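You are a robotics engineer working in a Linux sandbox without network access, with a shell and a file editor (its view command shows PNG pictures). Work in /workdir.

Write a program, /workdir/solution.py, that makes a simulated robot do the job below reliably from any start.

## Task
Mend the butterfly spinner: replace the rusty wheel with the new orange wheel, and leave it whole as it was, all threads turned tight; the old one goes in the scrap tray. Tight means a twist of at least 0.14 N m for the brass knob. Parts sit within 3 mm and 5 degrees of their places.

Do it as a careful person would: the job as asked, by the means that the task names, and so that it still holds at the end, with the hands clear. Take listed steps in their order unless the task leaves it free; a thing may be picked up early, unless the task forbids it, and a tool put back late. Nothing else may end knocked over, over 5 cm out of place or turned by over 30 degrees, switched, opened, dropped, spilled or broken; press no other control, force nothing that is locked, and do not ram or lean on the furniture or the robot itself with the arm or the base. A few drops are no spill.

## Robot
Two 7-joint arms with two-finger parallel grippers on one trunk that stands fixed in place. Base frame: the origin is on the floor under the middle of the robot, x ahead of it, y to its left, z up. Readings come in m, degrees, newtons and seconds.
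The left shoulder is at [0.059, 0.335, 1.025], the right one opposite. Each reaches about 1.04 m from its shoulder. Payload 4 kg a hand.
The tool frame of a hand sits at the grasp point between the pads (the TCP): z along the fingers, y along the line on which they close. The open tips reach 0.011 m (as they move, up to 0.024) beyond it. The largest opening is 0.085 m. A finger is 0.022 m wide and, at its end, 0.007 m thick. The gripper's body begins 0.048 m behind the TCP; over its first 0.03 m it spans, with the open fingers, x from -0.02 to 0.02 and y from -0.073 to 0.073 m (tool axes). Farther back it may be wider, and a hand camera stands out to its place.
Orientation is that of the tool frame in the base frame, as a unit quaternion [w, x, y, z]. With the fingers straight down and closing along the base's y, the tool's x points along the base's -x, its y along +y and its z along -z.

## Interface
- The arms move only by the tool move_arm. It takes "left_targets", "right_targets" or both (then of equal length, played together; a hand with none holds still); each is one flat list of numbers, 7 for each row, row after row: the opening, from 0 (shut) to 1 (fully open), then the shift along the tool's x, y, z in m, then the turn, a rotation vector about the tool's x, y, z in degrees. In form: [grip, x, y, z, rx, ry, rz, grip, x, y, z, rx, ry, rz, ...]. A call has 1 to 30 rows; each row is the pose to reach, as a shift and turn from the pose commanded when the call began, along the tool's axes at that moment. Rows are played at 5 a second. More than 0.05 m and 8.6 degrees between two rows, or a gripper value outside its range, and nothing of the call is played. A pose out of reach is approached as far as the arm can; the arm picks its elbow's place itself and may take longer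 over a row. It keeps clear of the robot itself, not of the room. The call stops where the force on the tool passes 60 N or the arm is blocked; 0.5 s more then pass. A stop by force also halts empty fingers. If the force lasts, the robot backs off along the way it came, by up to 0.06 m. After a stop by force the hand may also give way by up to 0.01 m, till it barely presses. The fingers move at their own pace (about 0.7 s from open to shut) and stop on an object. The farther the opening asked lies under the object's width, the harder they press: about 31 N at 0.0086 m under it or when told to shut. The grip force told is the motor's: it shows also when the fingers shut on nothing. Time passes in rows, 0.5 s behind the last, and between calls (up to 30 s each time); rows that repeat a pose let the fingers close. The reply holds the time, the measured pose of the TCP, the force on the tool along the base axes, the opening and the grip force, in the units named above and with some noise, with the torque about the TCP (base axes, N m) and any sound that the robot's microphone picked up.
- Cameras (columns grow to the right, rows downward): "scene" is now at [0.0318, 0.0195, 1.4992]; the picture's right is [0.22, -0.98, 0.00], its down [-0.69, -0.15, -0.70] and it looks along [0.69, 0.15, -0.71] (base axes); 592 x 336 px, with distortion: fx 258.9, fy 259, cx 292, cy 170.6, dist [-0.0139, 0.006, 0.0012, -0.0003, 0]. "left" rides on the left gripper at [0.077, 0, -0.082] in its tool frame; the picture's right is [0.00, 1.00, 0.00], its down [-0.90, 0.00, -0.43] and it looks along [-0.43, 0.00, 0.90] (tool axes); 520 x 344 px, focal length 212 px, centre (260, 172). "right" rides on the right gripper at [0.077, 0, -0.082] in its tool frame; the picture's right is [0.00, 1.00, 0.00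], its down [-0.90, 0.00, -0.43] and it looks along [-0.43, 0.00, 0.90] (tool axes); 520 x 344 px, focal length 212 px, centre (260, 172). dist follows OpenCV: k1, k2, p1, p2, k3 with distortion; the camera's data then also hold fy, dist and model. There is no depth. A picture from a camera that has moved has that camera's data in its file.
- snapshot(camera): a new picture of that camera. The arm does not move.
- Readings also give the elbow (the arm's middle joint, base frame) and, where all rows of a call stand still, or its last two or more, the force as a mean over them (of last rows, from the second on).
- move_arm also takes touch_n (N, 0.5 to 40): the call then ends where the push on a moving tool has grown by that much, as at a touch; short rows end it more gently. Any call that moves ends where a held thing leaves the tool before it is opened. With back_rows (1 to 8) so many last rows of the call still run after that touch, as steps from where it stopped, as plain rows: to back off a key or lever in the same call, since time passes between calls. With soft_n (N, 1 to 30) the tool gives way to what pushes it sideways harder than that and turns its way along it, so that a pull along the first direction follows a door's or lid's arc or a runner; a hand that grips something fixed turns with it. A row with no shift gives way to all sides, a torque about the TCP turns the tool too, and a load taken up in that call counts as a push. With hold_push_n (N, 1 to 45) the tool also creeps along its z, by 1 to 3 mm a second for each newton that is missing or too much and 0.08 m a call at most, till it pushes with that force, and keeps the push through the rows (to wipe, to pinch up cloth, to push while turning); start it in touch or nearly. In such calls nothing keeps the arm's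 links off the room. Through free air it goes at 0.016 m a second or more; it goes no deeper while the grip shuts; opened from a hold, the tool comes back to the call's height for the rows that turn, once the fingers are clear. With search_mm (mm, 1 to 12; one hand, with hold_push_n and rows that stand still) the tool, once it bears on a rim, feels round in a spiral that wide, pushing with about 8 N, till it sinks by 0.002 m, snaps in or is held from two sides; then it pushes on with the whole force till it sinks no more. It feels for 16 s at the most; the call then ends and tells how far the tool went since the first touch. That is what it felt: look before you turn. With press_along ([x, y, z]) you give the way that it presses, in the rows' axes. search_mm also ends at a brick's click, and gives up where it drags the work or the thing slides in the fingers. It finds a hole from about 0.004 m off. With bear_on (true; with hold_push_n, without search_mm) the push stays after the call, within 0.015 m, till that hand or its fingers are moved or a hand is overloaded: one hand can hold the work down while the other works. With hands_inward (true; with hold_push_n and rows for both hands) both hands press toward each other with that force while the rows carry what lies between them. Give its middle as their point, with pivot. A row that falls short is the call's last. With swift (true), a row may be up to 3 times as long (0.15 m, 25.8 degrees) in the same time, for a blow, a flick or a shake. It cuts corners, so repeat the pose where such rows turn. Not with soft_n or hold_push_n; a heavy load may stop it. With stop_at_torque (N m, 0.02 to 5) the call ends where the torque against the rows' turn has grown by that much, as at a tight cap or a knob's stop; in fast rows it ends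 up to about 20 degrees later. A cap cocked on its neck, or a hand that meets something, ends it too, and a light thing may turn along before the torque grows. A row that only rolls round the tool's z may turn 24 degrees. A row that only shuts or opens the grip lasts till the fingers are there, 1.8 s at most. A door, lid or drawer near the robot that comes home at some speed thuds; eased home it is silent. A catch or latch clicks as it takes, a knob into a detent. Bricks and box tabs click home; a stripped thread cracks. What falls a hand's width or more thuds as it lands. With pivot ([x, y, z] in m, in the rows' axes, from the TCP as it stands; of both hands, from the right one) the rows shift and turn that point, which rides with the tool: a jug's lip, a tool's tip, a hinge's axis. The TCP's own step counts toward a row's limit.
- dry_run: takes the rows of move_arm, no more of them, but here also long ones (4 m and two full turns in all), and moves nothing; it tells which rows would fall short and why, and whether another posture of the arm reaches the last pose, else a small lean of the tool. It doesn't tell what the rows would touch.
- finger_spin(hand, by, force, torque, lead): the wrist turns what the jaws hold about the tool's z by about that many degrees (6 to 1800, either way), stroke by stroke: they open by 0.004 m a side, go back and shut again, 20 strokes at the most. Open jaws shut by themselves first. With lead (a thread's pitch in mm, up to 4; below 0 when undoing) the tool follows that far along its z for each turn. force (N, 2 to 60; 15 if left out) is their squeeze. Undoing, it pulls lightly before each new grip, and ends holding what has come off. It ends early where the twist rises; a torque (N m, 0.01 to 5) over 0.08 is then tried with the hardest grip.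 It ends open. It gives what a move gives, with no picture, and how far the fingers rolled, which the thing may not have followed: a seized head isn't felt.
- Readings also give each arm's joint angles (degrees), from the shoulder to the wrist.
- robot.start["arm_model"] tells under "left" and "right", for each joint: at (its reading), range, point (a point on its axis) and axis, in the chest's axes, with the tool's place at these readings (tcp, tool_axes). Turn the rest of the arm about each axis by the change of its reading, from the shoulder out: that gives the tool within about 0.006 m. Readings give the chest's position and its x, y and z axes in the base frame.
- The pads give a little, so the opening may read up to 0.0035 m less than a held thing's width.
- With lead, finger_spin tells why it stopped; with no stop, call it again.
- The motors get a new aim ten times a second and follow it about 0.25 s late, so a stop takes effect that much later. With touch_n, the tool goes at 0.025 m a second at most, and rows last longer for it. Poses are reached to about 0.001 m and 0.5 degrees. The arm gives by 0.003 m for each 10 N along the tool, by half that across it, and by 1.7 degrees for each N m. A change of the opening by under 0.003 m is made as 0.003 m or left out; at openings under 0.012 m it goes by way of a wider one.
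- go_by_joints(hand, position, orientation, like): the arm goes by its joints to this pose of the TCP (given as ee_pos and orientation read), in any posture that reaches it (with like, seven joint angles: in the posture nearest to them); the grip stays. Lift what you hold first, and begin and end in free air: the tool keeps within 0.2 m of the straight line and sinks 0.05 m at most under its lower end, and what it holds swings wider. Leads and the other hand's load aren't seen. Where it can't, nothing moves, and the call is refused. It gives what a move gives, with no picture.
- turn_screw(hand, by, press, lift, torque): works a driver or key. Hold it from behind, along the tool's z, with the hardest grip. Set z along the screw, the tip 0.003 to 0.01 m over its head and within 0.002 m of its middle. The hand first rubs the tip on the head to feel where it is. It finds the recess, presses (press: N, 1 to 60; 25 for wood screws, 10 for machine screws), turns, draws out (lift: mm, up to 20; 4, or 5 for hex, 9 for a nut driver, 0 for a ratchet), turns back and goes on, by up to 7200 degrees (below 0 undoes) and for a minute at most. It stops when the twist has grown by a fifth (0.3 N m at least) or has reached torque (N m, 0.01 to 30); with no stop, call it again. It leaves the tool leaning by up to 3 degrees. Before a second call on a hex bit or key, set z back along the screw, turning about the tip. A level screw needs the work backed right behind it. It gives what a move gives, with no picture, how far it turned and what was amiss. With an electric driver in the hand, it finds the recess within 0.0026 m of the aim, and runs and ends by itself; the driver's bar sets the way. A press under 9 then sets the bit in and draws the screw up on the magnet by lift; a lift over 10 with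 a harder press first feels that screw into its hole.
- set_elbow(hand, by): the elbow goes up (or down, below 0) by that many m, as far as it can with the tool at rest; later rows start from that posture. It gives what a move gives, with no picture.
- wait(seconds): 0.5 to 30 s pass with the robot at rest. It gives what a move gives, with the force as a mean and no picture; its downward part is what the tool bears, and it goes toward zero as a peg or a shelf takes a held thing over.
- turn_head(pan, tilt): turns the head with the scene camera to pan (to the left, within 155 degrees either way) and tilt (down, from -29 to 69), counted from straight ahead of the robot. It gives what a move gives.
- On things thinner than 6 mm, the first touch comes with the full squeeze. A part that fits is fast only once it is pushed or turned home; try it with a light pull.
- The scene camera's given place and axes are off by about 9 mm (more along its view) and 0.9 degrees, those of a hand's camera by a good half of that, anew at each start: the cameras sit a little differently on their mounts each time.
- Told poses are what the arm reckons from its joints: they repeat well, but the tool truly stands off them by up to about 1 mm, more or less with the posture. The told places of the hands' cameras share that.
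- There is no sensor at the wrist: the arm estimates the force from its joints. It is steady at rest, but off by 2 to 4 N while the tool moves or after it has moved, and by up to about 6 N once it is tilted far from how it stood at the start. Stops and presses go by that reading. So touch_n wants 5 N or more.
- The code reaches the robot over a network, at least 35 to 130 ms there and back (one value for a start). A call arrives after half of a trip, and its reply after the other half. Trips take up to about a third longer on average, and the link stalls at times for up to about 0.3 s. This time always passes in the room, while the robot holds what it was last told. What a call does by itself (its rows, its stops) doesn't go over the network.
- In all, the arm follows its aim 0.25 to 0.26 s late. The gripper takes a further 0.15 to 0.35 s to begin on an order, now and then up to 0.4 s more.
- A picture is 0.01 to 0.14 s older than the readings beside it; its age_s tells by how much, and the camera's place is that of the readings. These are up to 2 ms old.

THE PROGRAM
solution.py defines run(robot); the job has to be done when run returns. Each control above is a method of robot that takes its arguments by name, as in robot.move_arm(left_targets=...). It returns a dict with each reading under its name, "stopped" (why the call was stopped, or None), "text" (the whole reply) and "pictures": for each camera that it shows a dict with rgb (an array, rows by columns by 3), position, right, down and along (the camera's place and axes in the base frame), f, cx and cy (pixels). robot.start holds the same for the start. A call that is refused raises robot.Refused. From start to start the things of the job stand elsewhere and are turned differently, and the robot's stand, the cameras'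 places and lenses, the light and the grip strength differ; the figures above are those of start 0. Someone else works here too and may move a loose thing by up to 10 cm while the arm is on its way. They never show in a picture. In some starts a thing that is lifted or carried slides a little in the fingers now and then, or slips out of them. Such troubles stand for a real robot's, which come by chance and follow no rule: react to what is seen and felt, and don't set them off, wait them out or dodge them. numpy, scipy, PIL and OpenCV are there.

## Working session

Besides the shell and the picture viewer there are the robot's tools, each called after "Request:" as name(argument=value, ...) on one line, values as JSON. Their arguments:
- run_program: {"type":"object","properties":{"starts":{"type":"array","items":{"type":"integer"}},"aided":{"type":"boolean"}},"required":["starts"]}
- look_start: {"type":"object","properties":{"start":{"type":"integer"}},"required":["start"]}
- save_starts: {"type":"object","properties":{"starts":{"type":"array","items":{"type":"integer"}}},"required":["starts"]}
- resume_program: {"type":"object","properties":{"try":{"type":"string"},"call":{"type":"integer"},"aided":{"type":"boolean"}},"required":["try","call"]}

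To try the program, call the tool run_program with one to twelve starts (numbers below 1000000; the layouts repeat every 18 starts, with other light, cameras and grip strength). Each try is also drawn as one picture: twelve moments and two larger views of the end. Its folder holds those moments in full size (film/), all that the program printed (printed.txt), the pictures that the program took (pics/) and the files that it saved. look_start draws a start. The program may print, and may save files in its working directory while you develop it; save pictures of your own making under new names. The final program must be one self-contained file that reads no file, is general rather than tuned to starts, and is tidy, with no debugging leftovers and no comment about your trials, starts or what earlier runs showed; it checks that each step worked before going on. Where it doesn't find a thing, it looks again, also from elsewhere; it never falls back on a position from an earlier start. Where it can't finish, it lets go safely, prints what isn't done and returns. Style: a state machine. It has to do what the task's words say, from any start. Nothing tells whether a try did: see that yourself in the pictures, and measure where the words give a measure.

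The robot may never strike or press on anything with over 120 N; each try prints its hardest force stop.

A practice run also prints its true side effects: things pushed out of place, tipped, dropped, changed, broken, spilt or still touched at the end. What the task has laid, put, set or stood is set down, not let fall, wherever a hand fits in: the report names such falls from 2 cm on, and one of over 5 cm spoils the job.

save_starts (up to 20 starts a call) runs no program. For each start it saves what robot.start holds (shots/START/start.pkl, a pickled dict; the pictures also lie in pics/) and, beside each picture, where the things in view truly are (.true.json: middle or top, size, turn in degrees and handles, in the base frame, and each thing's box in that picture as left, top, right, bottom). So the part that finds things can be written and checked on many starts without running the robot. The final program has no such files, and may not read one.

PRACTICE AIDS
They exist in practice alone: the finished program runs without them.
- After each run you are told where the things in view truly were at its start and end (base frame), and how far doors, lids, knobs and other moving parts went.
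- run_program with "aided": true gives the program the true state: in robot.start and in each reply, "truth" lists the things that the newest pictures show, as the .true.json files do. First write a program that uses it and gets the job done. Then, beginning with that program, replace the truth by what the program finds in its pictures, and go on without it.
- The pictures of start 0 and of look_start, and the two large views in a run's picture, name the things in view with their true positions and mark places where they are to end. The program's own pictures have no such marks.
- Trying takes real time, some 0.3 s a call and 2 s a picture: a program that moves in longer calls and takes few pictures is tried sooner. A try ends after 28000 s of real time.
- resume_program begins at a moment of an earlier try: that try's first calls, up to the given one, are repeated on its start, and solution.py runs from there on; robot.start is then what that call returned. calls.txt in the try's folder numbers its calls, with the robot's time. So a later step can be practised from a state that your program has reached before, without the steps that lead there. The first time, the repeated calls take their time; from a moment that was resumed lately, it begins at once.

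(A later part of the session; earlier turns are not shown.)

View /workdir/tmp/a.png

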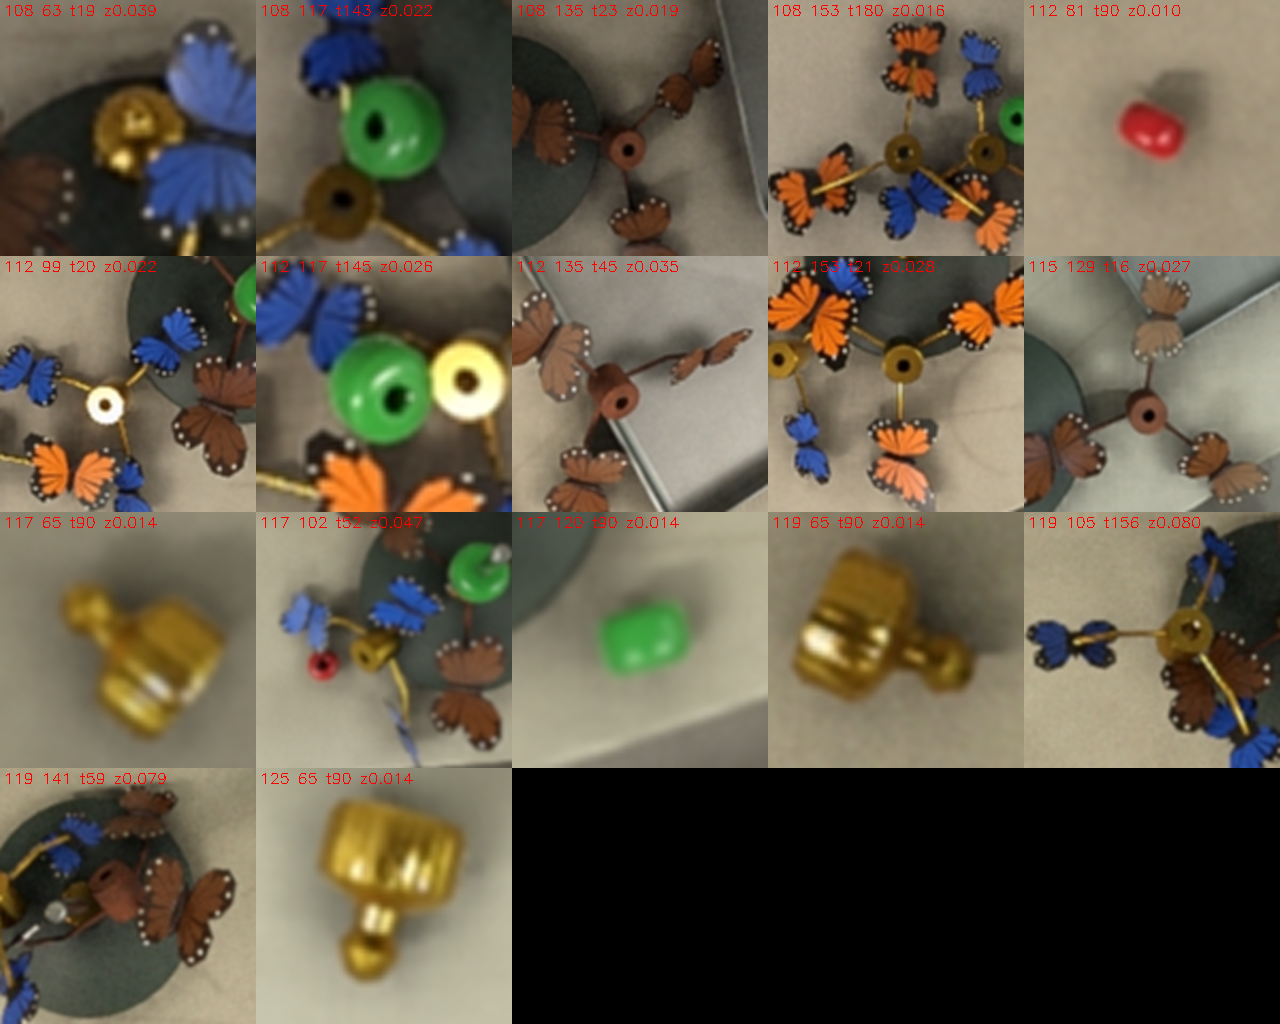

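```bash
cd /workdir; ls; ls dev; wc -l dev/main.py; cat dev/main.py | sed -n 1,420p
```

```text
__pycache__
dev
pics
runs
shots
solution.py
start0
tmp
ba.py
drops.py
exp9.py
exp_drop.py
kin.py
lg.sh
lib0.py
lib1.py
main.py
main_v1.py
mock.py
mock2.py
show.py
t_body.py
t_cal.py
t_cal2.py
t_cal3.py
t_cal4.py
t_col.py
t_fing.py
t_fing2.py
t_hand.py
t_ik.py
t_map.py
t_num.py
t_prof.py
t_r.py
t_survey.py
t_top.py
t_w.py
t_yaw.py
tail.py
vis.py
985 dev/main.py
"""Mend the butterfly spinner with the left arm.

The knob is unscrewed, beads and wheels are lifted off the rod and parked on the table, the rusty wheel goes into
the tray, and the stack is built up again on the orange wheel. Beads and hubs are held with the hand leaning, so
that the rod passes in front of the palm and the hand camera looks straight down the bore.
Lengths are in m, angles in degrees, and the heights of parts count from the table top.
"""
from dataclasses import dataclass
from enum import Enum, auto

import cv2
import numpy as np
from scipy.optimize import least_squares
from scipy.spatial.transform import Rotation


@dataclass(frozen=True)
class Part:
    name: str
    tint: str        # colour of its round body
    width: float     # opening of the fingers that hold it
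    seat: float      # height of its underside on the rod
    hold: float      # height of the grip over its underside
    radius: float    # of its outline from above
    outline: float   # height of that outline over its underside
    wings: str = ''  # colour of its butterflies

    @property
    def span(self):
        return 0.095 if self.wings else 0.04


KNOB = Part('brass knob', 'brass', 0.0272, 0.135, 0.025, 0.0132, 0.013)
RED = Part('red bead', 'red', 0.0215, 0.120, 0.0025, 0.0109, 0.007)
BLUE = Part('blue wheel', 'brass', 0.0232, 0.096, 0.0105, 0.0117, 0.024, 'blue')
GREEN = Part('green bead', 'green', 0.0287, 0.076, 0.003, 0.0151, 0.010)
RUSTY = Part('rusty wheel', 'rust', 0.0232, 0.052, 0.0105, 0.0117, 0.024, 'rust')
ORANGE = Part('orange wheel', 'brass', 0.0232, 0.052, 0.0105, 0.0117, 0.024, 'orange')
AS_FOUND = (RUSTY, GREEN, BLUE, RED, KNOB)
MENDED = (ORANGE, GREEN, BLUE, RED, KNOB)

# The spinner and the tray
TABLE_GUESS = 0.74
FOOT_RADIUS, FOOT_HEIGHT = 0.0695, 0.015
ROD_TIP, THREAD_START, PITCH = 0.144, 0.141, 0.001
WIRE_HEIGHT, WING_HEIGHT, WING_RADIUS = 0.009, 0.02, 0.06
TRAY_HALF, TRAY_FLOOR, TRAY_RIM = 0.115, 0.004, 0.025
TIGHT = 0.3

# The robot
SHOULDER = np.array([0.059, 0.335, 1.025])
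WRIST_BACK, WRIST_REACH = 0.309, 0.712
FULL_OPENING = 0.085
CAMERA = np.array([0.077, 0.0, -0.082])
OPEN_CORNER, FINGER_THICKNESS = np.array([0.011, 0.0414, 0.008]), 0.008
EASY_POSTURE = [20, 10, 0, 98, 10, 52, -25]
RIGHT_HAND_ASIDE = np.array([0.40, -0.40, 1.15])

# The way of working
LEAN = 38
STROKE = 300
CARRY_HEIGHT, LOOK_HEIGHT, CLOSE_HEIGHT, SURVEY_HEIGHT = 0.156, 0.32, 0.175, 0.45
SURVEY_PLACES = ((0.55, 0.2), (0.55, 0.5), (0.55, -0.05))
MOST_SETBACKS, MOST_STEPS = 20, 150

UP = np.array([0.0, 0.0, 1.0])
CELL = 0.003
GRID = np.moveaxis(np.mgrid[0.3:1.15:CELL, -0.65:1.0:CELL], 0, -1)

# Each tint: a measure of colour that is zero on grey, and the share of the brightness from which it is certain
TINTS = {
    'red': (lambda r, g, b: np.minimum(r - g, r - 2 * g + b), 0.3),
    'green': (lambda r, g, b: g - np.maximum(r, b), 0.2),
    'blue': (lambda r, g, b: b - np.maximum(r, g), 0.12),
    'brass': (lambda r, g, b: np.minimum(r, g) - b - np.abs(r - g), 0.1),
    'orange': (lambda r, g, b: r - g, 0.11),
    'rust': (lambda r, g, b: r - g, 0.055),
    'wire': (lambda r, g, b: 0.2 + r - b, None),
    'dark': (lambda r, g, b: 2 - np.minimum(np.minimum(r, g), b), None),
}


class Setback(Exception):
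    """A step did not work."""


# ---------------------------------------------------------------- geometry

def unit(angle):
    angle = np.radians(angle)
    return np.stack([np.cos(angle), np.sin(angle)], -1)


def at(xy, z):
    xy = np.asarray(xy, float)[..., :2]
    return np.concatenate([xy, np.full(xy.shape[:-1] + (1,), z)], -1)


def distance(a, b):
    return np.linalg.norm(np.subtract(a, b), axis=-1)


def wrap(angle, period=360):
    return (angle + period / 2) % period - period / 2


def tool_turn(heading, lean):
    """Fingers down and leaning toward the heading, with the camera on the far side."""
    return Rotation.from_euler('xyz', [180, -lean, heading], degrees=True)


def heading_of(turn):
    x, y, _ = turn.apply([0, 1, 0])
    return np.degrees(np.arctan2(x, -y))


def easy_heading(xy):
    """A heading that suits the arm: away from its shoulder, with the wrist a little bent."""
    away = np.asarray(xy) - SHOULDER[:2]
    return np.degrees(np.arctan2(away[..., 1], away[..., 0])) + 10


def finger_length(width):
    """How far the tips reach beyond the TCP at an opening."""
    return np.sqrt(0.05715 ** 2 - (width / 2 - 0.0051) ** 2) - 0.0327


def hold_point(part):
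    """The middle of a held part's underside, in the tool frame."""
    if part is KNOB:
        return np.array([0, 0, part.hold])
    low_corner = np.array([-0.011, 0, finger_length(part.width)])
    return low_corner + tool_turn(0, LEAN).inv().apply([0.001, 0, -part.hold])


def hold_pose(part, xy, z, heading):
    """The pose that holds a part upright with its underside at this place."""
    turn = tool_turn(heading, 0 if part is KNOB else LEAN)
    return at(xy, z) - turn.apply(hold_point(part)), turn


def look_pose(xy, z, heading, lean=LEAN):
    """The pose that puts the hand camera at this place."""
    turn = tool_turn(heading, lean)
    return at(xy, z) - turn.apply(CAMERA), turn


def reach_left(part, xy, z, heading):
    """How much farther the arm could stretch while it holds a part at this place."""
    back = np.radians(0 if part is KNOB else LEAN)
    wrist = at(xy - WRIST_BACK * np.sin(back) * unit(heading), z + 0.03 + WRIST_BACK * np.cos(back))
    return WRIST_REACH - distance(wrist, SHOULDER)


def hand_gap(part, xy, heading, rod):
    """How far the rod is from the hand that holds a part at this place, seen from above."""
    way = unit(heading)
    along = np.clip(np.sum((rod - xy) * way, -1), *((-0.02, 0.07) if part is KNOB else (-0.12, 0)))
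    return distance(xy + along[..., None] * way, rod)


# ---------------------------------------------------------------- seeing

def sample(image, pixels):
    return cv2.remap(image, pixels.astype(np.float32), None, cv2.INTER_LINEAR)


def blur(image, sigma):
    return cv2.GaussianBlur(image.astype(np.float32), (0, 0), sigma)


def steepest_falls(image, pixels, normals, reach):
    """Where the image falls most steeply along each normal, in pixels, and by how much."""
    offsets = np.arange(-reach - 0.75, reach + 0.8, 0.25)
    profile = sample(image, pixels[:, None] + offsets[:, None] * normals[:, None])
    fall = cv2.GaussianBlur(profile[:, :-6] - profile[:, 6:], (9, 1), 1.5)
    best = fall.argmax(1)
    inner = np.clip(best, 1, fall.shape[1] - 2)
    a, b, c = (fall[np.arange(len(fall)), inner + k] for k in (-1, 0, 1))
    shift = offsets[inner + 3] + 0.25 * np.clip((c - a) / (2 * (2 * b - a - c) + 1e-9), -1, 1)
    return shift, np.where(best == inner, np.maximum(b, 0), 0)


@dataclass
class Circle:
    middle: np.ndarray
    radius: float
    seen: float          # share of the outline that was found
    pixels: np.ndarray


class View:
    """A picture and its camera. Colours are scaled so that the table is a neutral grey."""

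    def __init__(self, picture, mount, table, white=None):
        self.picture, self.table = picture, table
        self.remount(mount)
        self.white = self.table_colour() if white is None else white
        self.rgb = picture['rgb'].astype(np.float32) / self.white

    def remount(self, mount):
        """Corrects the told camera by a shift and a turn in its own axes."""
        told = Rotation.from_matrix(np.array([self.picture[k] for k in ('right', 'down', 'along')]).T)
        self.position = self.picture['position'] + told.apply(mount[:3])
        self.axes = (told * Rotation.from_rotvec(mount[3:])).as_matrix()

    def project(self, points):
        lens = self.picture
        local = (points - self.position) @ self.axes
        x, y = (np.clip(local[..., k] / np.maximum(local[..., 2], 1e-3), -3, 3) for k in (0, 1))
        k1, k2, p1, p2, k3 = lens.get('dist', np.zeros(5))
        rr = x * x + y * y
        gain = 1 + rr * (k1 + rr * (k2 + rr * k3))
        u = x * gain + 2 * p1 * x * y + p2 * (rr + 2 * x * x)
        v = y * gain + 2 * p2 * x * y + p1 * (rr + 2 * y * y)
        return np.stack([lens['cx'] - 0.5 + lens['f'] * u, lens['cy'] - 0.5 + lens.get('fy', lens['f']) * v], -1)

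    def pixels(self, xy, height):
        return self.project(at(xy, self.table + height))

    def places(self, pixels, height):
        """Where the rays of these pixels meet a level plane."""
        lens = self.picture
        matrix = np.array([[lens['f'], 0, lens['cx'] - 0.5], [0, lens.get('fy', lens['f']), lens['cy'] - 0.5],
                           [0, 0, 1]])
        rays = at(cv2.undistortPoints(pixels.reshape(-1, 1, 2), matrix, lens.get('dist'))[:, 0], 1) @ self.axes.T
        return self.position[:2] + rays[:, :2] * (self.table + height - self.position[2]) / rays[:, 2:]

    def level(self, image, xy, height):
        """The image's values at places of a level plane."""
        return sample(image, self.pixels(xy, height))

    def table_colour(self):
        """The commonest bright colour within the arm's reach."""
        near = GRID[(GRID[..., 0] > 0.5) & (distance(GRID, SHOULDER[:2]) < 0.85)][None, ::3]
        colours = self.level(blur(self.picture['rgb'], 2), near, 0)[0] + 1
        colours = colours[colours.sum(1) > 0.7 * np.percentile(colours.sum(1), 80)]
        chroma = np.log(colours[:, [0, 2]] / colours[:, [1]])
        counts, xs, ys = np.histogram2d(*chroma.T, bins=150, range=[[-0.75, 0.75]] * 2)
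        i, j = np.unravel_index(blur(counts, 1.5).argmax(), counts.shape)
        return np.median(colours[np.abs(chroma - [xs[i], ys[j]] - 0.005).max(1) < 0.03], 0)

    def tint(self, name):
        return np.maximum(TINTS[name][0](*np.moveaxis(self.rgb, -1, 0)), 0)

    def mask(self, name):
        return np.clip(2 * self.tint(name) / (self.rgb.sum(-1) + 0.3) / TINTS[name][1] - 1, 0, 1)

    def shades(self, height):
        """Brightness, green over red and blue over green on the grid."""
        r, g, b = np.moveaxis(self.level(blur(self.rgb, 1.5), GRID, height), -1, 0)
        light = (r + g + b) / 3
        return light, (g - r) / (light + 1e-3), (b - g) / (light + 1e-3)

    def bare_table(self):
        light, green, blue = self.shades(0)
        return (light > 0.35) & (np.abs(blur(green, 1.5)) < 0.03) & (np.abs(blur(blue, 1.5)) < 0.032)

    def circle(self, tint, guess, height, radius, reach, sized=False):
        """Fits a level round outline near guess; with sized, its radius stays as given."""
        image = self.tint(tint)
        pixel = distance(at(guess, self.table + height), self.position) / self.picture['f']
        around = unit(np.arange(0, 360, 4))
        steps = np.arange(-reach, reach + pixel / 2, pixel)
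        middles = guess + np.stack(np.meshgrid(steps, steps), -1).reshape(-1, 2)
        inside, outside = (self.level(image, middles[:, None] + (radius + side * pixel) * around, height)
                           for side in (-1.5, 1.5))
        middle = middles[np.sqrt(np.maximum(inside - outside, 0)).sum(1).argmax()]
        design = np.c_[around, np.full(len(around), 0.0 if sized else 1.0)]
        for span in (2.5, 2, 1.5):
            rim = self.pixels(middle + radius * around, height)
            outward = self.pixels(middle + (radius + pixel) * around, height) - rim
            shift, strength = steepest_falls(image, rim, outward, span)
            weight = np.minimum(strength / (np.percentile(strength, 75) + 1e-6), 1) * (strength > 0.03)
            change = np.zeros(3)
            for scale in (2, 1, 0.6, 0.6):
                w = (weight / (1 + ((shift - design @ change) / scale) ** 2)) ** 2
                change = np.linalg.solve(design.T @ (design * w[:, None]) + 0.01 * np.eye(3), design.T @ (w * shift))
            middle, radius = middle + pixel * change[:2], radius + pixel * change[2]
        good = (np.abs(shift - design @ change) < 0.7) & (weight > 0.25)
        return Circle(middle, radius, good.mean(), (rim + shift[:, None] * outward)[good])

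    def foot(self, guess, reach=0.006):
        """The middle of the spinner's foot, or None."""
        found = self.circle('dark', guess, FOOT_HEIGHT, FOOT_RADIUS, reach, sized=True)
        inside = self.level(self.rgb, found.middle + 0.9 * FOOT_RADIUS * unit(np.arange(0, 360, 5))[None], FOOT_HEIGHT)
        return found.middle if found.seen > 0.2 and np.median(inside.min(-1)) < 0.6 else None

    def body(self, part, guess, bottom, reach, least_seen=0.6):
        """The middle of an upright part's round body, or None."""
        found = self.circle(part.tint, guess, bottom + part.outline, part.radius, reach)
        return found.middle if found.seen > least_seen and abs(found.radius / part.radius - 1) < 0.13 else None

    def finger_corner(self, image, pose, side, reach):
        """The pixel of a fully open finger's front corner in an image of darkness, and the share of its edges found."""
        def pixel(points):
            return self.project(pose[0] + pose[1].apply((OPEN_CORNER + points) * [1, side, 1]))

        edges = (([0, 0.0015, 0], [0, 0.0065, 0]), ([-0.002, 0, 0], [-0.018, 0, 0]),
                 ([0, FINGER_THICKNESS, -0.002], [0, FINGER_THICKNESS, -0.009]))
        points, normals = [], []
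        for ends in edges:
            line = pixel(np.linspace(*ends, 10))
            normal = (line[-1] - line[0])[::-1] * [1, -1] / distance(line[-1], line[0])
            points.append(line)
            normals.append(np.tile(normal * np.sign(normal @ (line[0] - pixel([0, 0.002, -0.01]))), (10, 1)))
        points, normals = np.vstack(points), np.vstack(normals)
        shifts = np.mgrid[-reach:reach + 1, -reach:reach + 1].reshape(2, -1).T
        inside, outside = (sample(image, shifts[:, None] + points + step * normals) for step in (-1.2, 1.2))
        shift = shifts[np.sqrt(np.maximum(inside - outside, 0)).sum(1).argmax()]
        offset, strength = steepest_falls(image, points + shift, normals, 2)
        found = strength > 0.05
        fit = least_squares(lambda d: (normals @ d - offset) * found, np.zeros(2), loss='cauchy', f_scale=0.3)
        return pixel(np.zeros(3)) + shift + fit.x, np.mean(found & (np.abs(fit.fun) < 0.7))

    def calibrate(self, finger_image, pose, guess):
        """From over the whole spinner: the camera's mount, the rod's place and the table's height, or None."""
        knob_height = KNOB.seat + KNOB.outline
        corners = pose[0] + pose[1].apply(OPEN_CORNER * [[1, -1, 1], [1, 1, 1]])

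        def misfit(x):
            self.remount(x[:6])
            self.table = x[8]
            knob_radii = distance(self.places(knob.pixels, knob_height), x[6:8])
            foot_radii = distance(self.places(foot.pixels, FOOT_HEIGHT), x[6:8])
            return np.r_[3 * (self.project(corners) - [pixel for pixel, _ in fingers]).ravel(),
                         (knob_radii - knob_radii.mean()) / 0.0008, (foot_radii - FOOT_RADIUS) / 0.0014, x[:6] / 0.03]

        x = np.r_[np.zeros(6), guess, self.table]
        self.remount(x[:6])
        for reach, least_seen in ((25, 0.4), (4, 0.4), (3, 0.75)):
            fingers = [self.finger_corner(finger_image, pose, side, reach) for side in (-1, 1)]
            knob = self.circle(KNOB.tint, x[6:8], knob_height, KNOB.radius, reach * 0.001)
            foot = max((self.circle('dark', knob.middle, FOOT_HEIGHT, FOOT_RADIUS * size, 0.008)
                        for size in (0.96, 1, 1.04)), key=lambda circle: circle.seen)
            if knob.seen < 0.5 or foot.seen < 0.25 or min(seen for _, seen in fingers) < least_seen:
                return None
            x = least_squares(misfit, x, x_scale=1e-3).x
            misfit(x)
        return (x[:6], x[6:8], x[8]) if np.abs(x[:3]).max() < 0.025 and np.abs(x[3:6]).max() < 0.05 else None

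    def find_wheel(self, part, bottom, allowed):
        """The rough middle of three butterflies, or None."""
        wings = blur(self.level(self.mask(part.wings), GRID, bottom + WING_HEIGHT), 0.012 / CELL)
        shifted = [np.roll(wings, -np.rint(WING_RADIUS * unit(angle) / CELL).astype(int), (0, 1))
                   for angle in range(0, 360, 10)]
        peaks = [np.sqrt(np.maximum(shifted[k] - shifted[(k + 6) % 36], 0)) for k in range(36)]
        score = np.max([sum(peaks[k::12]) for k in range(12)], 0) * allowed
        return GRID.reshape(-1, 2)[score.argmax()] if score.max() > 1.5 else None

    def find_small(self, part, allowed):
        """The rough middle of a bead or the knob on the table, or None."""
        mask = self.level(self.mask(part.tint), GRID, part.outline)
        score = (blur(mask, 0.6 * part.radius / CELL) - blur(mask, 2.5 * part.radius / CELL)) * allowed
        return GRID.reshape(-1, 2)[score.argmax()] if score.max() > 0.25 else None

    def find_tray(self, allowed):
        """The middle of the square of cool grey, or None."""
        light, green, blue = self.shades(TRAY_RIM / 2)
        plain = (light > 0.4) & (np.abs(green - 0.04) < 0.1) & (np.abs(blue - 0.04) < 0.1)
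        grey = (np.clip((green - 0.035) / 0.015, -1, 1) * plain).astype(np.float32)
        offsets = np.moveaxis(np.mgrid[-70:71, -70:71], 0, -1) * CELL
        score = np.zeros_like(grey)
        for yaw in range(0, 90, 6):
            size = np.maximum(np.abs(offsets @ unit(yaw)), np.abs(offsets @ unit(yaw + 90)))
            inside, band = size < TRAY_HALF, (size >= TRAY_HALF) & (size < TRAY_HALF + 0.025)
            score = np.maximum(score, cv2.filter2D(grey, -1, inside / inside.sum() - band / band.sum()) * allowed)
        return GRID.reshape(-1, 2)[score.argmax()] if score.max() > 0.7 else None

    def wing_moment(self, part, middle, bottom):
        """How strongly a wheel's butterflies show round this middle, and the rough direction of one."""
        angles = np.arange(0, 360, 2)
        ring = middle + np.linspace(0.04, 0.08, 20)[:, None, None] * unit(angles)
        wings = self.level(self.mask(part.wings), ring, bottom + WING_HEIGHT)
        moment = np.mean(wings * np.exp(3j * np.radians(angles)))
        return abs(moment), np.angle(moment, deg=True) / 3

    def wheel_yaw(self, part, middle, bottom):
        """The direction of one of a wheel's three wires."""
        rough = self.wing_moment(part, middle, bottom)[1]
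        turns = np.arange(-14, 14.1, 0.5)
        angles = (rough + np.array([0, 120, 240])[:, None] + turns).ravel()
        ring = middle + np.linspace(0.022, 0.034, 15)[:, None, None] * unit(angles)
        wires = self.level(self.tint('wire'), ring, bottom + WIRE_HEIGHT).reshape(-1, len(turns)).mean(0)
        wires = np.maximum(wires - 0.6 * np.median(wires) - 0.4 * wires.max(), 0)
        return rough + wires @ turns / (wires.sum() + 1e-9)

    def on_rod(self, part, rod):
        """Whether a wheel is on the rod, or a bead or the knob is on top of it."""
        if part.wings:
            return self.wing_moment(part, rod, part.seat)[0] > 0.05
        ring = rod + part.radius * np.array([0.78, 0.88])[:, None, None] * unit(np.arange(0, 360, 10))
        return self.level(self.mask(part.tint), ring, part.seat + part.outline).mean() > 0.45


# ---------------------------------------------------------------- moving

def row(opening, shift=(0, 0, 0), turn=(0, 0, 0)):
    return [float(x) for x in (min(opening / FULL_OPENING, 1), *shift, *turn)]


class Arm:
    """One arm. Rows count from the commanded pose, which is tracked here as aim."""

    def __init__(self, robot, hand):
        self.robot, self.hand = robot, hand
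        self.read(robot.start)
        self.opening = FULL_OPENING
        self.aim, self.doubt = self.pose, 0.0

    def read(self, reply):
        w, x, y, z = reply[self.hand + '_orientation']
        self.pose = np.array(reply[self.hand + '_ee_pos']), Rotation.from_quat([x, y, z, w])
        self.width = reply[self.hand + '_width']
        self.joints = reply[self.hand + '_joint angles']
        self.wrist_roll = self.joints[6]
        self.stopped = reply.get('stopped')

    def restart(self):
        """After a stop the commanded pose is the measured one."""
```

```bash
cd /workdir; sed -n 420,985p dev/main.py
```

```text
        """After a stop the commanded pose is the measured one."""
        self.aim, self.doubt = self.pose, 0.001 ** 2

    def play(self, rows, **options):
        reply = self.robot.move_arm(**{self.hand + '_targets': sum(rows, [])}, **options)
        self.read(reply)
        last = rows[-1]
        place, turn = self.aim
        self.opening = last[0] * FULL_OPENING
        self.aim = place + turn.apply(last[1:4]), turn * Rotation.from_rotvec(last[4:], degrees=True)
        self.doubt += (0.005 * np.linalg.norm(last[1:4])) ** 2
        if not self.stopped and 'out of reach' in reply['text'] and distance(self.pose[0], self.aim[0]) > 0.004:
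            self.stopped = 'out of reach'
        if self.stopped or 'search_mm' in options:
            self.restart()

    def go(self, *poses, opening=None, stride=0.048, **options):
        """Goes through the poses along straight lines."""
        opening = self.opening if opening is None else opening
        path, (place, turn) = [], self.aim
        for next_place, next_turn in poses:
            swing = (turn.inv() * next_turn).as_rotvec(degrees=True)
            count = int(max(distance(place, next_place) / stride, np.linalg.norm(swing) / 8.3)) + 1
            path += [(place + (next_place - place) * share, turn * Rotation.from_rotvec(swing * share, degrees=True))
                     for share in np.arange(1, count + 1) / count]
            place, turn = next_place, next_turn
        for first in range(0, len(path), 30):
            origin, back = self.aim[0], self.aim[1].inv()
            self.play([row(opening, back.apply(place - origin), (back * turn).as_rotvec(degrees=True))
                       for place, turn in path[first:first + 30]], **options)
            if self.stopped:
                return

    def go_by_joints(self, pose, like):
        x, y, z, w = pose[1].as_quat()
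        self.read(self.robot.go_by_joints(hand=self.hand, position=pose[0].tolist(), orientation=[w, x, y, z], like=like))
        self.restart()

    def twisted(self):
        """Whether the shoulder or the wrist has swung over to its far side, where joints run out of range."""
        return self.joints[1] < 0 or self.joints[5] < -10

    def settle(self):
        """In free air the measured pose tells about the commanded one."""
        gain = self.doubt / (self.doubt + 0.00035 ** 2)
        self.aim = self.aim[0] + gain * (self.pose[0] - self.aim[0]), self.aim[1]
        self.doubt *= 1 - gain

    def raised(self, rise):
        return self.aim[0] + rise * UP, self.aim[1]

    def set_fingers(self, opening):
        self.play([row(opening)])

    def roll(self, angle, advance=0.0, opening=None, **options):
        """Sets the fingers, then rolls about the tool's axis and advances along it."""
        opening = self.opening if opening is None else opening
        count = int(max(abs(angle) / 23.5, abs(advance) / 0.0005)) + 1
        first = 0 if opening != self.opening else 1
        self.play([row(opening, (0, 0, advance * k / count), (0, 0, angle * k / count))
                   for k in range(first, count + 1)], **options)


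# ---------------------------------------------------------------- the job

class State(Enum):
    SURVEY = auto()
    GAUGE = auto()
    INSPECT = auto()
    UNSCREW = auto()
    TAKE = auto()
    PARK = auto()
    SCRAP = auto()
    FETCH = auto()
    THREAD = auto()
    ALIGN = auto()
    SCREW = auto()
    TIGHTEN = auto()
    RECOVER = auto()
    DONE = auto()


class Mender:
    """The state machine: each state is the method of its name and returns the next state."""

    def __init__(self, robot):
        self.robot = robot
        self.arm = Arm(robot, 'left')
        self.view = self.white = None
        self.mount, self.table = np.zeros(6), TABLE_GUESS
        self.free = np.zeros(GRID.shape[:2], bool)
        self.rod = self.tray = None
        self.stack = list(AS_FOUND)     # what is on the rod, from below
        self.places = {}                # where the parts that are off the rod were last seen
        self.held = self.wanted = self.slipped = None
        self.rod_heading = None         # the hand's heading that puts the held part on the right way round
        self.yaws, self.yaw_errors = {}, {}
        self.thread_length = self.turned = 0
        self.scrapped = self.tight = False
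        self.setbacks = 0

    def run(self):
        state = State.SURVEY
        for _ in range(MOST_STEPS):
            try:
                state = getattr(self, state.name.lower())()
            except (Setback, self.robot.Refused) as trouble:
                print(f'{state.name}: {trouble}')
                self.setbacks += 1
                state = State.RECOVER
            if state is State.DONE or self.setbacks > MOST_SETBACKS:
                break
        self.finish()

    # ------------------------------------------------------------ shared steps

    def check(self):
        """Raises where the held part is gone."""
        if self.held and self.arm.width < self.held.width - 0.009:
            part, self.held = self.held, None
            self.places[part], self.slipped = self.arm.pose[0][:2], part
            raise Setback(f'the {part.name} slipped out of the fingers')

    def check_stop(self):
        """Raises where a move that should have run through did not."""
        stopped = self.arm.stopped
        if stopped:
            self.arm.read(self.robot.wait(seconds=0.7))
        self.check()
        if stopped:
            raise Setback(f'the arm stopped: {stopped}')

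    def move(self, *poses, **options):
        self.arm.go(*poses, **options)
        self.check_stop()
        self.arm.settle()

    def feel(self, *poses, force=6):
        """Moves slowly and tells whether it touched something on the way."""
        self.arm.go(*poses, stride=0.005, touch_n=force)
        self.check()
        return bool(self.arm.stopped)

    def search(self, millimetres):
        """Lets the held part feel its way down onto the rod."""
        down = self.arm.aim[1].inv().apply(-UP).tolist()
        self.arm.play([row(0)] * 5, hold_push_n=8, search_mm=millimetres, press_along=down)
        self.check()

    def roll(self, angle, **options):
        self.arm.roll(angle, **options)
        self.check_stop()

    def look(self):
        """Takes a picture; with an empty hand, it also renews the map of the free table."""
        picture = self.robot.snapshot(camera='left')['pictures']['left']
        view = self.view = View(picture, self.mount, self.table, self.white)
        self.white = view.white
        if not self.held:
            place, turn = self.arm.pose
            fingers = view.project(place + turn.apply([0.011, 0, 0.024]))[1] - 12
            u, v = np.moveaxis(view.pixels(GRID, 0), -1, 0)
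            shown = (u > 3) & (u < picture['rgb'].shape[1] - 4) & (v > 3) & (v < fingers)
            self.free[shown] = view.bare_table()[shown]
        return view

    def look_from(self, xy, height, heading, lean=LEAN):
        """Goes over the spinner's top with the empty hand and looks down with open fingers."""
        goal = look_pose(xy, self.table + height, heading, lean)
        travel = look_pose(xy, self.table + LOOK_HEIGHT, heading, lean)
        rise = travel[0][2] - self.arm.aim[0][2]
        if rise > 0.02 and self.arm.opening < FULL_OPENING:
            self.move(self.arm.raised(min(rise, 0.06)))
        self.move(goal, opening=FULL_OPENING)
        return self.look()

    def unwind(self):
        """Brings the arm into its easy posture, high over the table."""
        pose = look_pose(SURVEY_PLACES[0], self.table + SURVEY_HEIGHT, 0, 25)
        if self.arm.aim[0][2] < pose[0][2] - 0.01:
            self.move(pose)
        try:
            self.arm.go_by_joints(pose, EASY_POSTURE)
        except self.robot.Refused:
            self.move(pose)

    def underside(self):
        """Where the middle of the held part's underside should be, with its height over the table."""
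        place, turn = self.arm.pose
        point = place + turn.apply(hold_point(self.held))
        return point[:2], point[2] - self.table

    def carry(self, xy, heading, height=CARRY_HEIGHT):
        """Takes the held part up, over the rod's tip to this place, and down to a height."""
        over = hold_pose(self.held, xy, self.table + CARRY_HEIGHT, heading)
        rise = over[0][2] - self.arm.aim[0][2]
        path = [self.arm.raised(rise), over] if rise > 0.003 else [over]
        if height < CARRY_HEIGHT:
            path.append(hold_pose(self.held, xy, self.table + height, heading))
        self.move(*path)

    def grasp(self, part, xy, height, heading):
        """Comes down round a part from just over it and shuts the fingers."""
        if self.feel(hold_pose(part, xy, self.table + height, heading), force=9):
            raise Setback(f'the fingers met something on the way to the {part.name}')
        self.arm.set_fingers(0)
        if abs(self.arm.width - part.width) > 0.003:
            self.arm.set_fingers(part.width + 0.016)
            raise Setback(f'the fingers did not close on the {part.name}')
        self.held = part

    def grasp_on_rod(self, part, heading):
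        self.move(hold_pose(part, self.rod, self.table + CARRY_HEIGHT, heading), opening=part.width + 0.016)
        self.move(hold_pose(part, self.rod, self.table + part.seat + 0.02, heading), stride=0.025)
        self.grasp(part, self.rod, part.seat, heading)

    def release(self):
        part, self.held = self.held, None
        self.arm.set_fingers(part.width + 0.016)

    def leave_rod(self):
        """Draws the open fingers up along the rod."""
        rise = self.table + CARRY_HEIGHT + 0.03 - self.arm.aim[0][2]
        self.move(self.arm.raised(max(rise, 0.01)), stride=0.03)

    def set_down(self, xy, height, heading):
        """Lowers the held part till it stands, lets go, and looks at where it is."""
        part = self.held
        self.carry(xy, heading, 0.042)
        touched = self.feel(hold_pose(part, xy, self.table + height - 0.007, heading), force=5)
        if not touched or self.underside()[1] > height + 0.015:
            self.free[distance(GRID, xy) < 0.06] = False
            raise Setback(f'there is no place for the {part.name} here')
        self.release()
        self.places[part] = xy
        return self.locate(part, height)

    def spot(self, part, view, bottom, within):
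        """The rough place of a part that is off the rod, or None."""
        allowed = distance(GRID, self.places[part]) < within
        if part.wings:
            allowed &= distance(GRID, self.rod) > 0.1
            if part is ORANGE:
                allowed &= distance(GRID, self.tray) > TRAY_HALF
            return view.find_wheel(part, bottom, allowed)
        if part is KNOB:
            for height in (0.05, 0.08, 0.11):
                allowed &= distance(GRID, view.places(view.pixels(self.rod, height), part.outline)) > 0.06
        return view.find_small(part, allowed)

    def locate(self, part, bottom=0.0):
        """Looks for a part from over where it was last seen, then from elsewhere."""
        heading = easy_heading(self.places[part])
        view = self.look_from(self.places[part] - 0.05 * unit(heading), LOOK_HEIGHT, heading)
        found = self.spot(part, view, bottom, 0.15)
        for place in SURVEY_PLACES:
            if found is None:
                found = self.spot(part, self.look_from(place, SURVEY_HEIGHT, 0, 25), bottom, 1.0)
        if found is None:
            raise Setback(f'the {part.name} is nowhere to be seen')
        self.places[part] = found
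        return found

    def parking_place(self, part):
        """The free place with the most room for the part and the hand, near the spinner where there are several."""
        room = cv2.distanceTransform(self.free.astype(np.uint8), cv2.DIST_L2, 5) * CELL
        headings = easy_heading(GRID)
        margins = [room - part.span - 0.01, hand_gap(part, GRID, headings, self.rod) - 0.18,
                   reach_left(part, GRID, self.table + CARRY_HEIGHT, headings), distance(GRID, SHOULDER[:2]) - 0.47]
        taken = {other: place for other, place in self.places.items() if other is not part}
        if not part.wings and BLUE in self.stack:
            taken[BLUE] = self.parking_place(BLUE)
        margins += [distance(GRID, place) - part.span - other.span for other, place in taken.items()]
        score = np.minimum(np.min(margins, 0), 0.02) - 0.02 * distance(GRID, self.rod)
        return GRID.reshape(-1, 2)[score.argmax()]

    def headings(self, part, xy, yaw):
        """The hand's heading for taking a part from the table, and the one that then suits it at the rod."""
        turns = np.arange(-60, 61)
        picks = easy_heading(xy) + turns
        rod_turns = np.zeros(len(turns))
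        if part in self.yaws:
            rod_turns = wrap(self.yaws[part] - yaw + picks - easy_heading(self.rod), 120)
        squeeze = np.maximum(0.18 - hand_gap(part, xy, picks, self.rod), 0)
        stretch = np.maximum(-reach_left(part, xy, self.table + CARRY_HEIGHT, picks), 0)
        best = np.argmin((turns / 35) ** 2 + (rod_turns / 30) ** 2 + (squeeze / 0.02) ** 2 + (stretch / 0.005) ** 2)
        return picks[best], easy_heading(self.rod) + np.clip(rod_turns[best], -35, 35)

    def thread_holds(self):
        """Tries the held knob with a light pull; where it follows, it ends lifted off the rod."""
        slack, level = self.arm.aim, self.arm.pose[0][2]
        for pose in (self.arm.raised(0.003), slack):
            self.arm.go(pose, stride=0.002)
            self.check()
            if self.arm.pose[0][2] > level + 0.0007:
                self.arm.go(self.arm.raised(0.012), stride=0.002, touch_n=7)
                self.check()
                return self.arm.pose[0][2] < level + 0.005
        return True

    def wind(self, way):
        """Rolls the wrist back for a full stroke the given way."""
        self.roll(-way * STROKE / 2 - self.arm.wrist_roll, opening=0 if self.held else KNOB.width + 0.013)

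    # ------------------------------------------------------------ states

    def survey(self):
        """Clears the right hand away and finds the spinner, the new wheel and the tray."""
        if self.view is None:
            Arm(self.robot, 'right').go((RIGHT_HAND_ASIDE, tool_turn(180, 0)))
        self.unwind()
        near = distance(GRID, SHOULDER[:2]) < 0.95
        self.rod = wheel = self.tray = None
        for place in SURVEY_PLACES:
            view = self.look_from(place, SURVEY_HEIGHT, 0, 25)
            if self.rod is None:
                self.rod = view.find_wheel(BLUE, BLUE.seat, near)
            if self.tray is None:
                self.tray = view.find_tray(near)
            if wheel is None and self.rod is not None:
                wheel = view.find_wheel(ORANGE, 0, near & (distance(GRID, self.rod) > 0.12))
            if wheel is not None and self.tray is not None:
                self.places[ORANGE] = wheel
                return State.GAUGE
        raise Setback('the spinner, the new wheel and the tray were not all found')

    def gauge(self):
        """Measures the spinner, the way its wheels stand, and the camera's mount."""
        darkness = []
        for turn in (-22, 22, 0, 0, 11, -11):
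            view = self.look_from(self.rod, LOOK_HEIGHT, easy_heading(self.rod) + turn)
            darkness.append(view.tint('dark'))
            # Only the fingers are dark in every picture.
            found = view.calibrate(np.min(darkness, 0), self.arm.pose, self.rod) if len(darkness) > 2 else None
            if found is None:
                continue
            self.rod = found[1]
            if distance(view.position[:2], self.rod) < 0.012:
                self.mount, _, self.table = found
                self.yaws = {ORANGE: view.wheel_yaw(RUSTY, self.rod, RUSTY.seat),
                             BLUE: view.wheel_yaw(BLUE, self.rod, BLUE.seat)}
                return State.UNSCREW
        raise Setback('the spinner could not be measured')

    def inspect(self):
        """Looks down the rod, checks what is on it, and picks the next step."""
        if self.arm.twisted():
            self.unwind()
        for reach in (0.006, 0.03, 0.12, 0.006):
            view = self.look_from(self.rod, LOOK_HEIGHT, easy_heading(self.rod))
            found = view.foot(self.rod, reach)
            self.rod = self.rod if found is None else found
            if found is not None and distance(view.position[:2], found) < 0.015:
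                break
        else:
            raise Setback('the foot of the spinner is not to be seen')
        slipped, self.slipped = self.slipped, None
        if slipped and view.on_rod(slipped, self.rod):
            del self.places[slipped]
            self.stack.append(slipped)
        if self.stack and not view.on_rod(self.stack[-1], self.rod):
            part = self.stack.pop()
            self.places[part] = self.rod
            raise Setback(f'the {part.name} is not on the rod')
        self.yaw_errors = {part: wrap(yaw - view.wheel_yaw(part, self.rod, part.seat), 120)
                           for part, yaw in self.yaws.items() if part in self.stack}
        return self.next_step()

    def next_step(self):
        for part, proper in zip(self.stack, MENDED):
            on_top = part is self.stack[-1]
            askew = abs(self.yaw_errors.get(part, 0)) > (2 if on_top else 4.5)
            if askew and on_top:
                return State.ALIGN
            if askew or part is not proper:
                return State.UNSCREW if KNOB in self.stack else State.TAKE
        if not self.scrapped or len(self.stack) < len(MENDED):
            self.wanted = MENDED[len(self.stack)] if self.scrapped else RUSTY
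            return State.FETCH
        return State.DONE if self.tight else State.UNSCREW

    def unscrew(self):
        """Undoes the knob stroke by stroke till it follows a pull."""
        self.tight = False
        heading = easy_heading(self.rod) - 10
        self.move(hold_pose(KNOB, self.rod, self.table + KNOB.seat + 0.002, heading), opening=FULL_OPENING)
        for stroke in range(1, 12):
            self.wind(-1)
            self.arm.set_fingers(0)
            if abs(self.arm.width - KNOB.width) > 0.003:
                raise Setback('the fingers did not close on the knob')
            self.roll(-STROKE, advance=-PITCH * STROKE / 360)
            if not self.thread_holds():
                break
        else:
            raise Setback('the knob does not come off')
        self.held = self.stack.pop()
        self.thread_length = max(self.thread_length, (stroke - 1) * STROKE)
        self.roll(-self.arm.wrist_roll)
        return State.PARK

    def take(self):
        """Lifts the top part off the rod."""
        part, heading = self.stack[-1], easy_heading(self.rod)
        self.grasp_on_rod(part, heading)
        self.stack.pop()
        self.move(self.arm.raised(CARRY_HEIGHT - part.seat), stride=0.02)
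        return State.SCRAP if part is RUSTY else State.PARK

    def park(self):
        """Sets the held part down on a free place of the table."""
        place = self.parking_place(self.held)
        self.set_down(place, 0, easy_heading(place))
        return State.INSPECT

    def scrap(self):
        """Sets the rusty wheel down in the middle of the tray."""
        for _ in range(3):
            aimed = self.tray
            self.carry(aimed - 0.05 * unit(easy_heading(aimed)), easy_heading(aimed))
            found = self.look().find_tray(distance(GRID, aimed) < 0.2)
            if found is not None:
                self.tray = found
                if distance(found, aimed) < 0.03:
                    break
        else:
            raise Setback('the tray is not to be seen')
        place = self.set_down(self.tray, TRAY_FLOOR, easy_heading(self.tray))
        found = self.view.find_tray(distance(GRID, self.tray) < 0.2)
        self.tray = self.tray if found is None else found
        self.scrapped = distance(place, self.tray) < 0.04
        return State.INSPECT

    def fetch(self):
        """Finds the wanted part on the table and takes it."""
        part = self.wanted
        rough = self.locate(part)
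        yaw = 0
        if part.wings:
            hub = self.view.body(part, rough, 0, 0.012)
            rough = rough if hub is None else hub
            yaw = self.view.wheel_yaw(part, rough, 0)
        heading, self.rod_heading = self.headings(part, rough, yaw)
        self.move(look_pose(rough, self.table + CLOSE_HEIGHT, heading), opening=part.width + 0.02)
        middle = self.look().body(part, rough, 0, 0.01)
        if middle is None:
            raise Setback(f'the {part.name} does not stand where it was seen')
        self.move(hold_pose(part, middle, self.table + 0.028, heading), opening=part.width + 0.016)
        self.grasp(part, middle, 0, heading)
        del self.places[part]
        return State.SCRAP if part is RUSTY else State.SCREW if part is KNOB else State.THREAD

    def thread(self):
        """Lines the held part's bore up with the rod and lowers it to its seat."""
        part, heading = self.held, self.rod_heading
        self.carry(self.rod, heading)
        for _ in range(3):
            view = self.look()
            expected, height = self.underside()
            middle = view.body(part, expected, height, 0.008, least_seen=0.28)
            rod = view.foot(self.rod)
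            if middle is None or rod is None or distance(middle, expected) > 0.005:
                break
            self.rod, aim = rod, rod + expected - middle
            seated = hold_pose(part, aim, self.table + part.seat - 0.003, heading)
            self.feel(hold_pose(part, aim, self.table + ROD_TIP + 0.006, heading), seated, force=7)
            if part.seat + 0.009 < self.underside()[1] < ROD_TIP - 0.003:
                self.search(2)
                self.feel((at(self.arm.aim[0], seated[0][2]), seated[1]), force=7)
            if self.underside()[1] < part.seat + 0.009:
                self.release()
                self.stack.append(part)
                self.leave_rod()
                return State.INSPECT
            self.move(self.arm.raised(CARRY_HEIGHT - self.underside()[1]), stride=0.02)
        raise Setback(f'the {part.name} does not go on the rod')

    def align(self):
        """Turns the top wheel on the rod to the way that it stood."""
        part = self.stack[-1]
        error, heading = np.clip(self.yaw_errors[part], -50, 50), easy_heading(self.rod)
        self.grasp_on_rod(part, heading - error / 2)
        self.stack.pop()
        self.move(*(hold_pose(part, self.rod, self.table + part.seat + 0.002, heading + side * error / 2)
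                    for side in (-1, 1)))
        self.feel(self.arm.raised(-0.003))
        self.release()
        self.stack.append(part)
        self.leave_rod()
        return State.INSPECT

    def screw(self):
        """Sets the knob on the rod's tip and runs it most of the way down the thread."""
        self.carry(self.rod, easy_heading(self.rod) - 10)
        rod = self.look().foot(self.rod)
        if rod is None:
            raise Setback('the foot of the spinner is not where it was')
        self.wind(1)
        place, turn = self.arm.aim
        self.feel((at(self.rod, place[2] - 0.006), turn), (at(self.rod, self.table + THREAD_START + KNOB.hold - 0.004), turn))
        if self.underside()[1] > THREAD_START + 0.0017:
            self.search(4)
        self.arm.roll(STROKE, advance=0.001 + PITCH * STROKE / 360, stop_at_torque=0.4)
        self.check()
        if self.arm.stopped or not self.thread_holds():
            raise Setback('the thread of the knob did not catch')
        self.release()
        self.stack.append(KNOB)
        self.turned = STROKE
        while self.turned <= self.thread_length - 2 * STROKE and not self.arm.stopped:
            self.wind(1)
            before = self.arm.wrist_roll
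            self.arm.roll(STROKE, advance=PITCH * STROKE / 360, opening=0, stop_at_torque=0.4)
            self.turned += self.arm.wrist_roll - before if self.arm.stopped else STROKE
        self.roll(-self.arm.wrist_roll, opening=KNOB.width + 0.013)
        return State.TIGHTEN

    def tighten(self):
        """Turns the knob home till it twice bears the torque."""
        home = 0
        for _ in range(6):
            reply = self.robot.finger_spin(hand='left', by=720, force=20, torque=TIGHT, lead=1000 * PITCH)
            self.arm.read(reply)
            self.arm.restart()
            self.turned += reply['fingers rolled']
            home = home + 1 if 'rose to the torque' in (reply['stopped'] or '') else 0
            if home and abs(reply['fingers rolled']) < 10:
                break
        else:
            raise Setback('the knob does not get tight')
        self.tight = self.turned > self.thread_length - 400
        self.arm.set_fingers(FULL_OPENING)
        self.roll(-self.arm.wrist_roll)
        return State.INSPECT

    def recover(self):
        """Gets the hand free and empty after a setback."""
        if not self.yaws:
            return State.SURVEY
        if self.held:
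            return State.PARK
        self.arm.set_fingers(max(self.arm.opening, self.arm.width + 0.016) if self.arm.opening == 0 else self.arm.opening)
        rise = self.table + CARRY_HEIGHT + 0.025 - self.arm.aim[0][2]
        if rise > 0:
            self.arm.go(self.arm.raised(rise), stride=0.03)
        return State.INSPECT

    def finish(self):
        """Leaves the hand empty and clear of everything, and tells how the job stands."""
        for step in (self.park if self.held else None, self.recover if self.yaws else None, self.withdraw):
            try:
                if step:
                    step()
            except (Setback, self.robot.Refused) as trouble:
                print(f'While clearing away: {trouble}')
        undone = [f'the {part.name} is not on the rod' for part in MENDED if part not in self.stack]
        undone += ['the rusty wheel is not in the tray'] * (not self.scrapped)
        undone += ['the knob is not tight'] * (not self.tight)
        print('Not done: ' + '; '.join(undone) + '.' if undone else 'The spinner is mended.')

    def withdraw(self):
        self.move(look_pose(SURVEY_PLACES[0], self.table + SURVEY_HEIGHT, 0, 25))


def run(robot):
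    Mender(robot).run()
```

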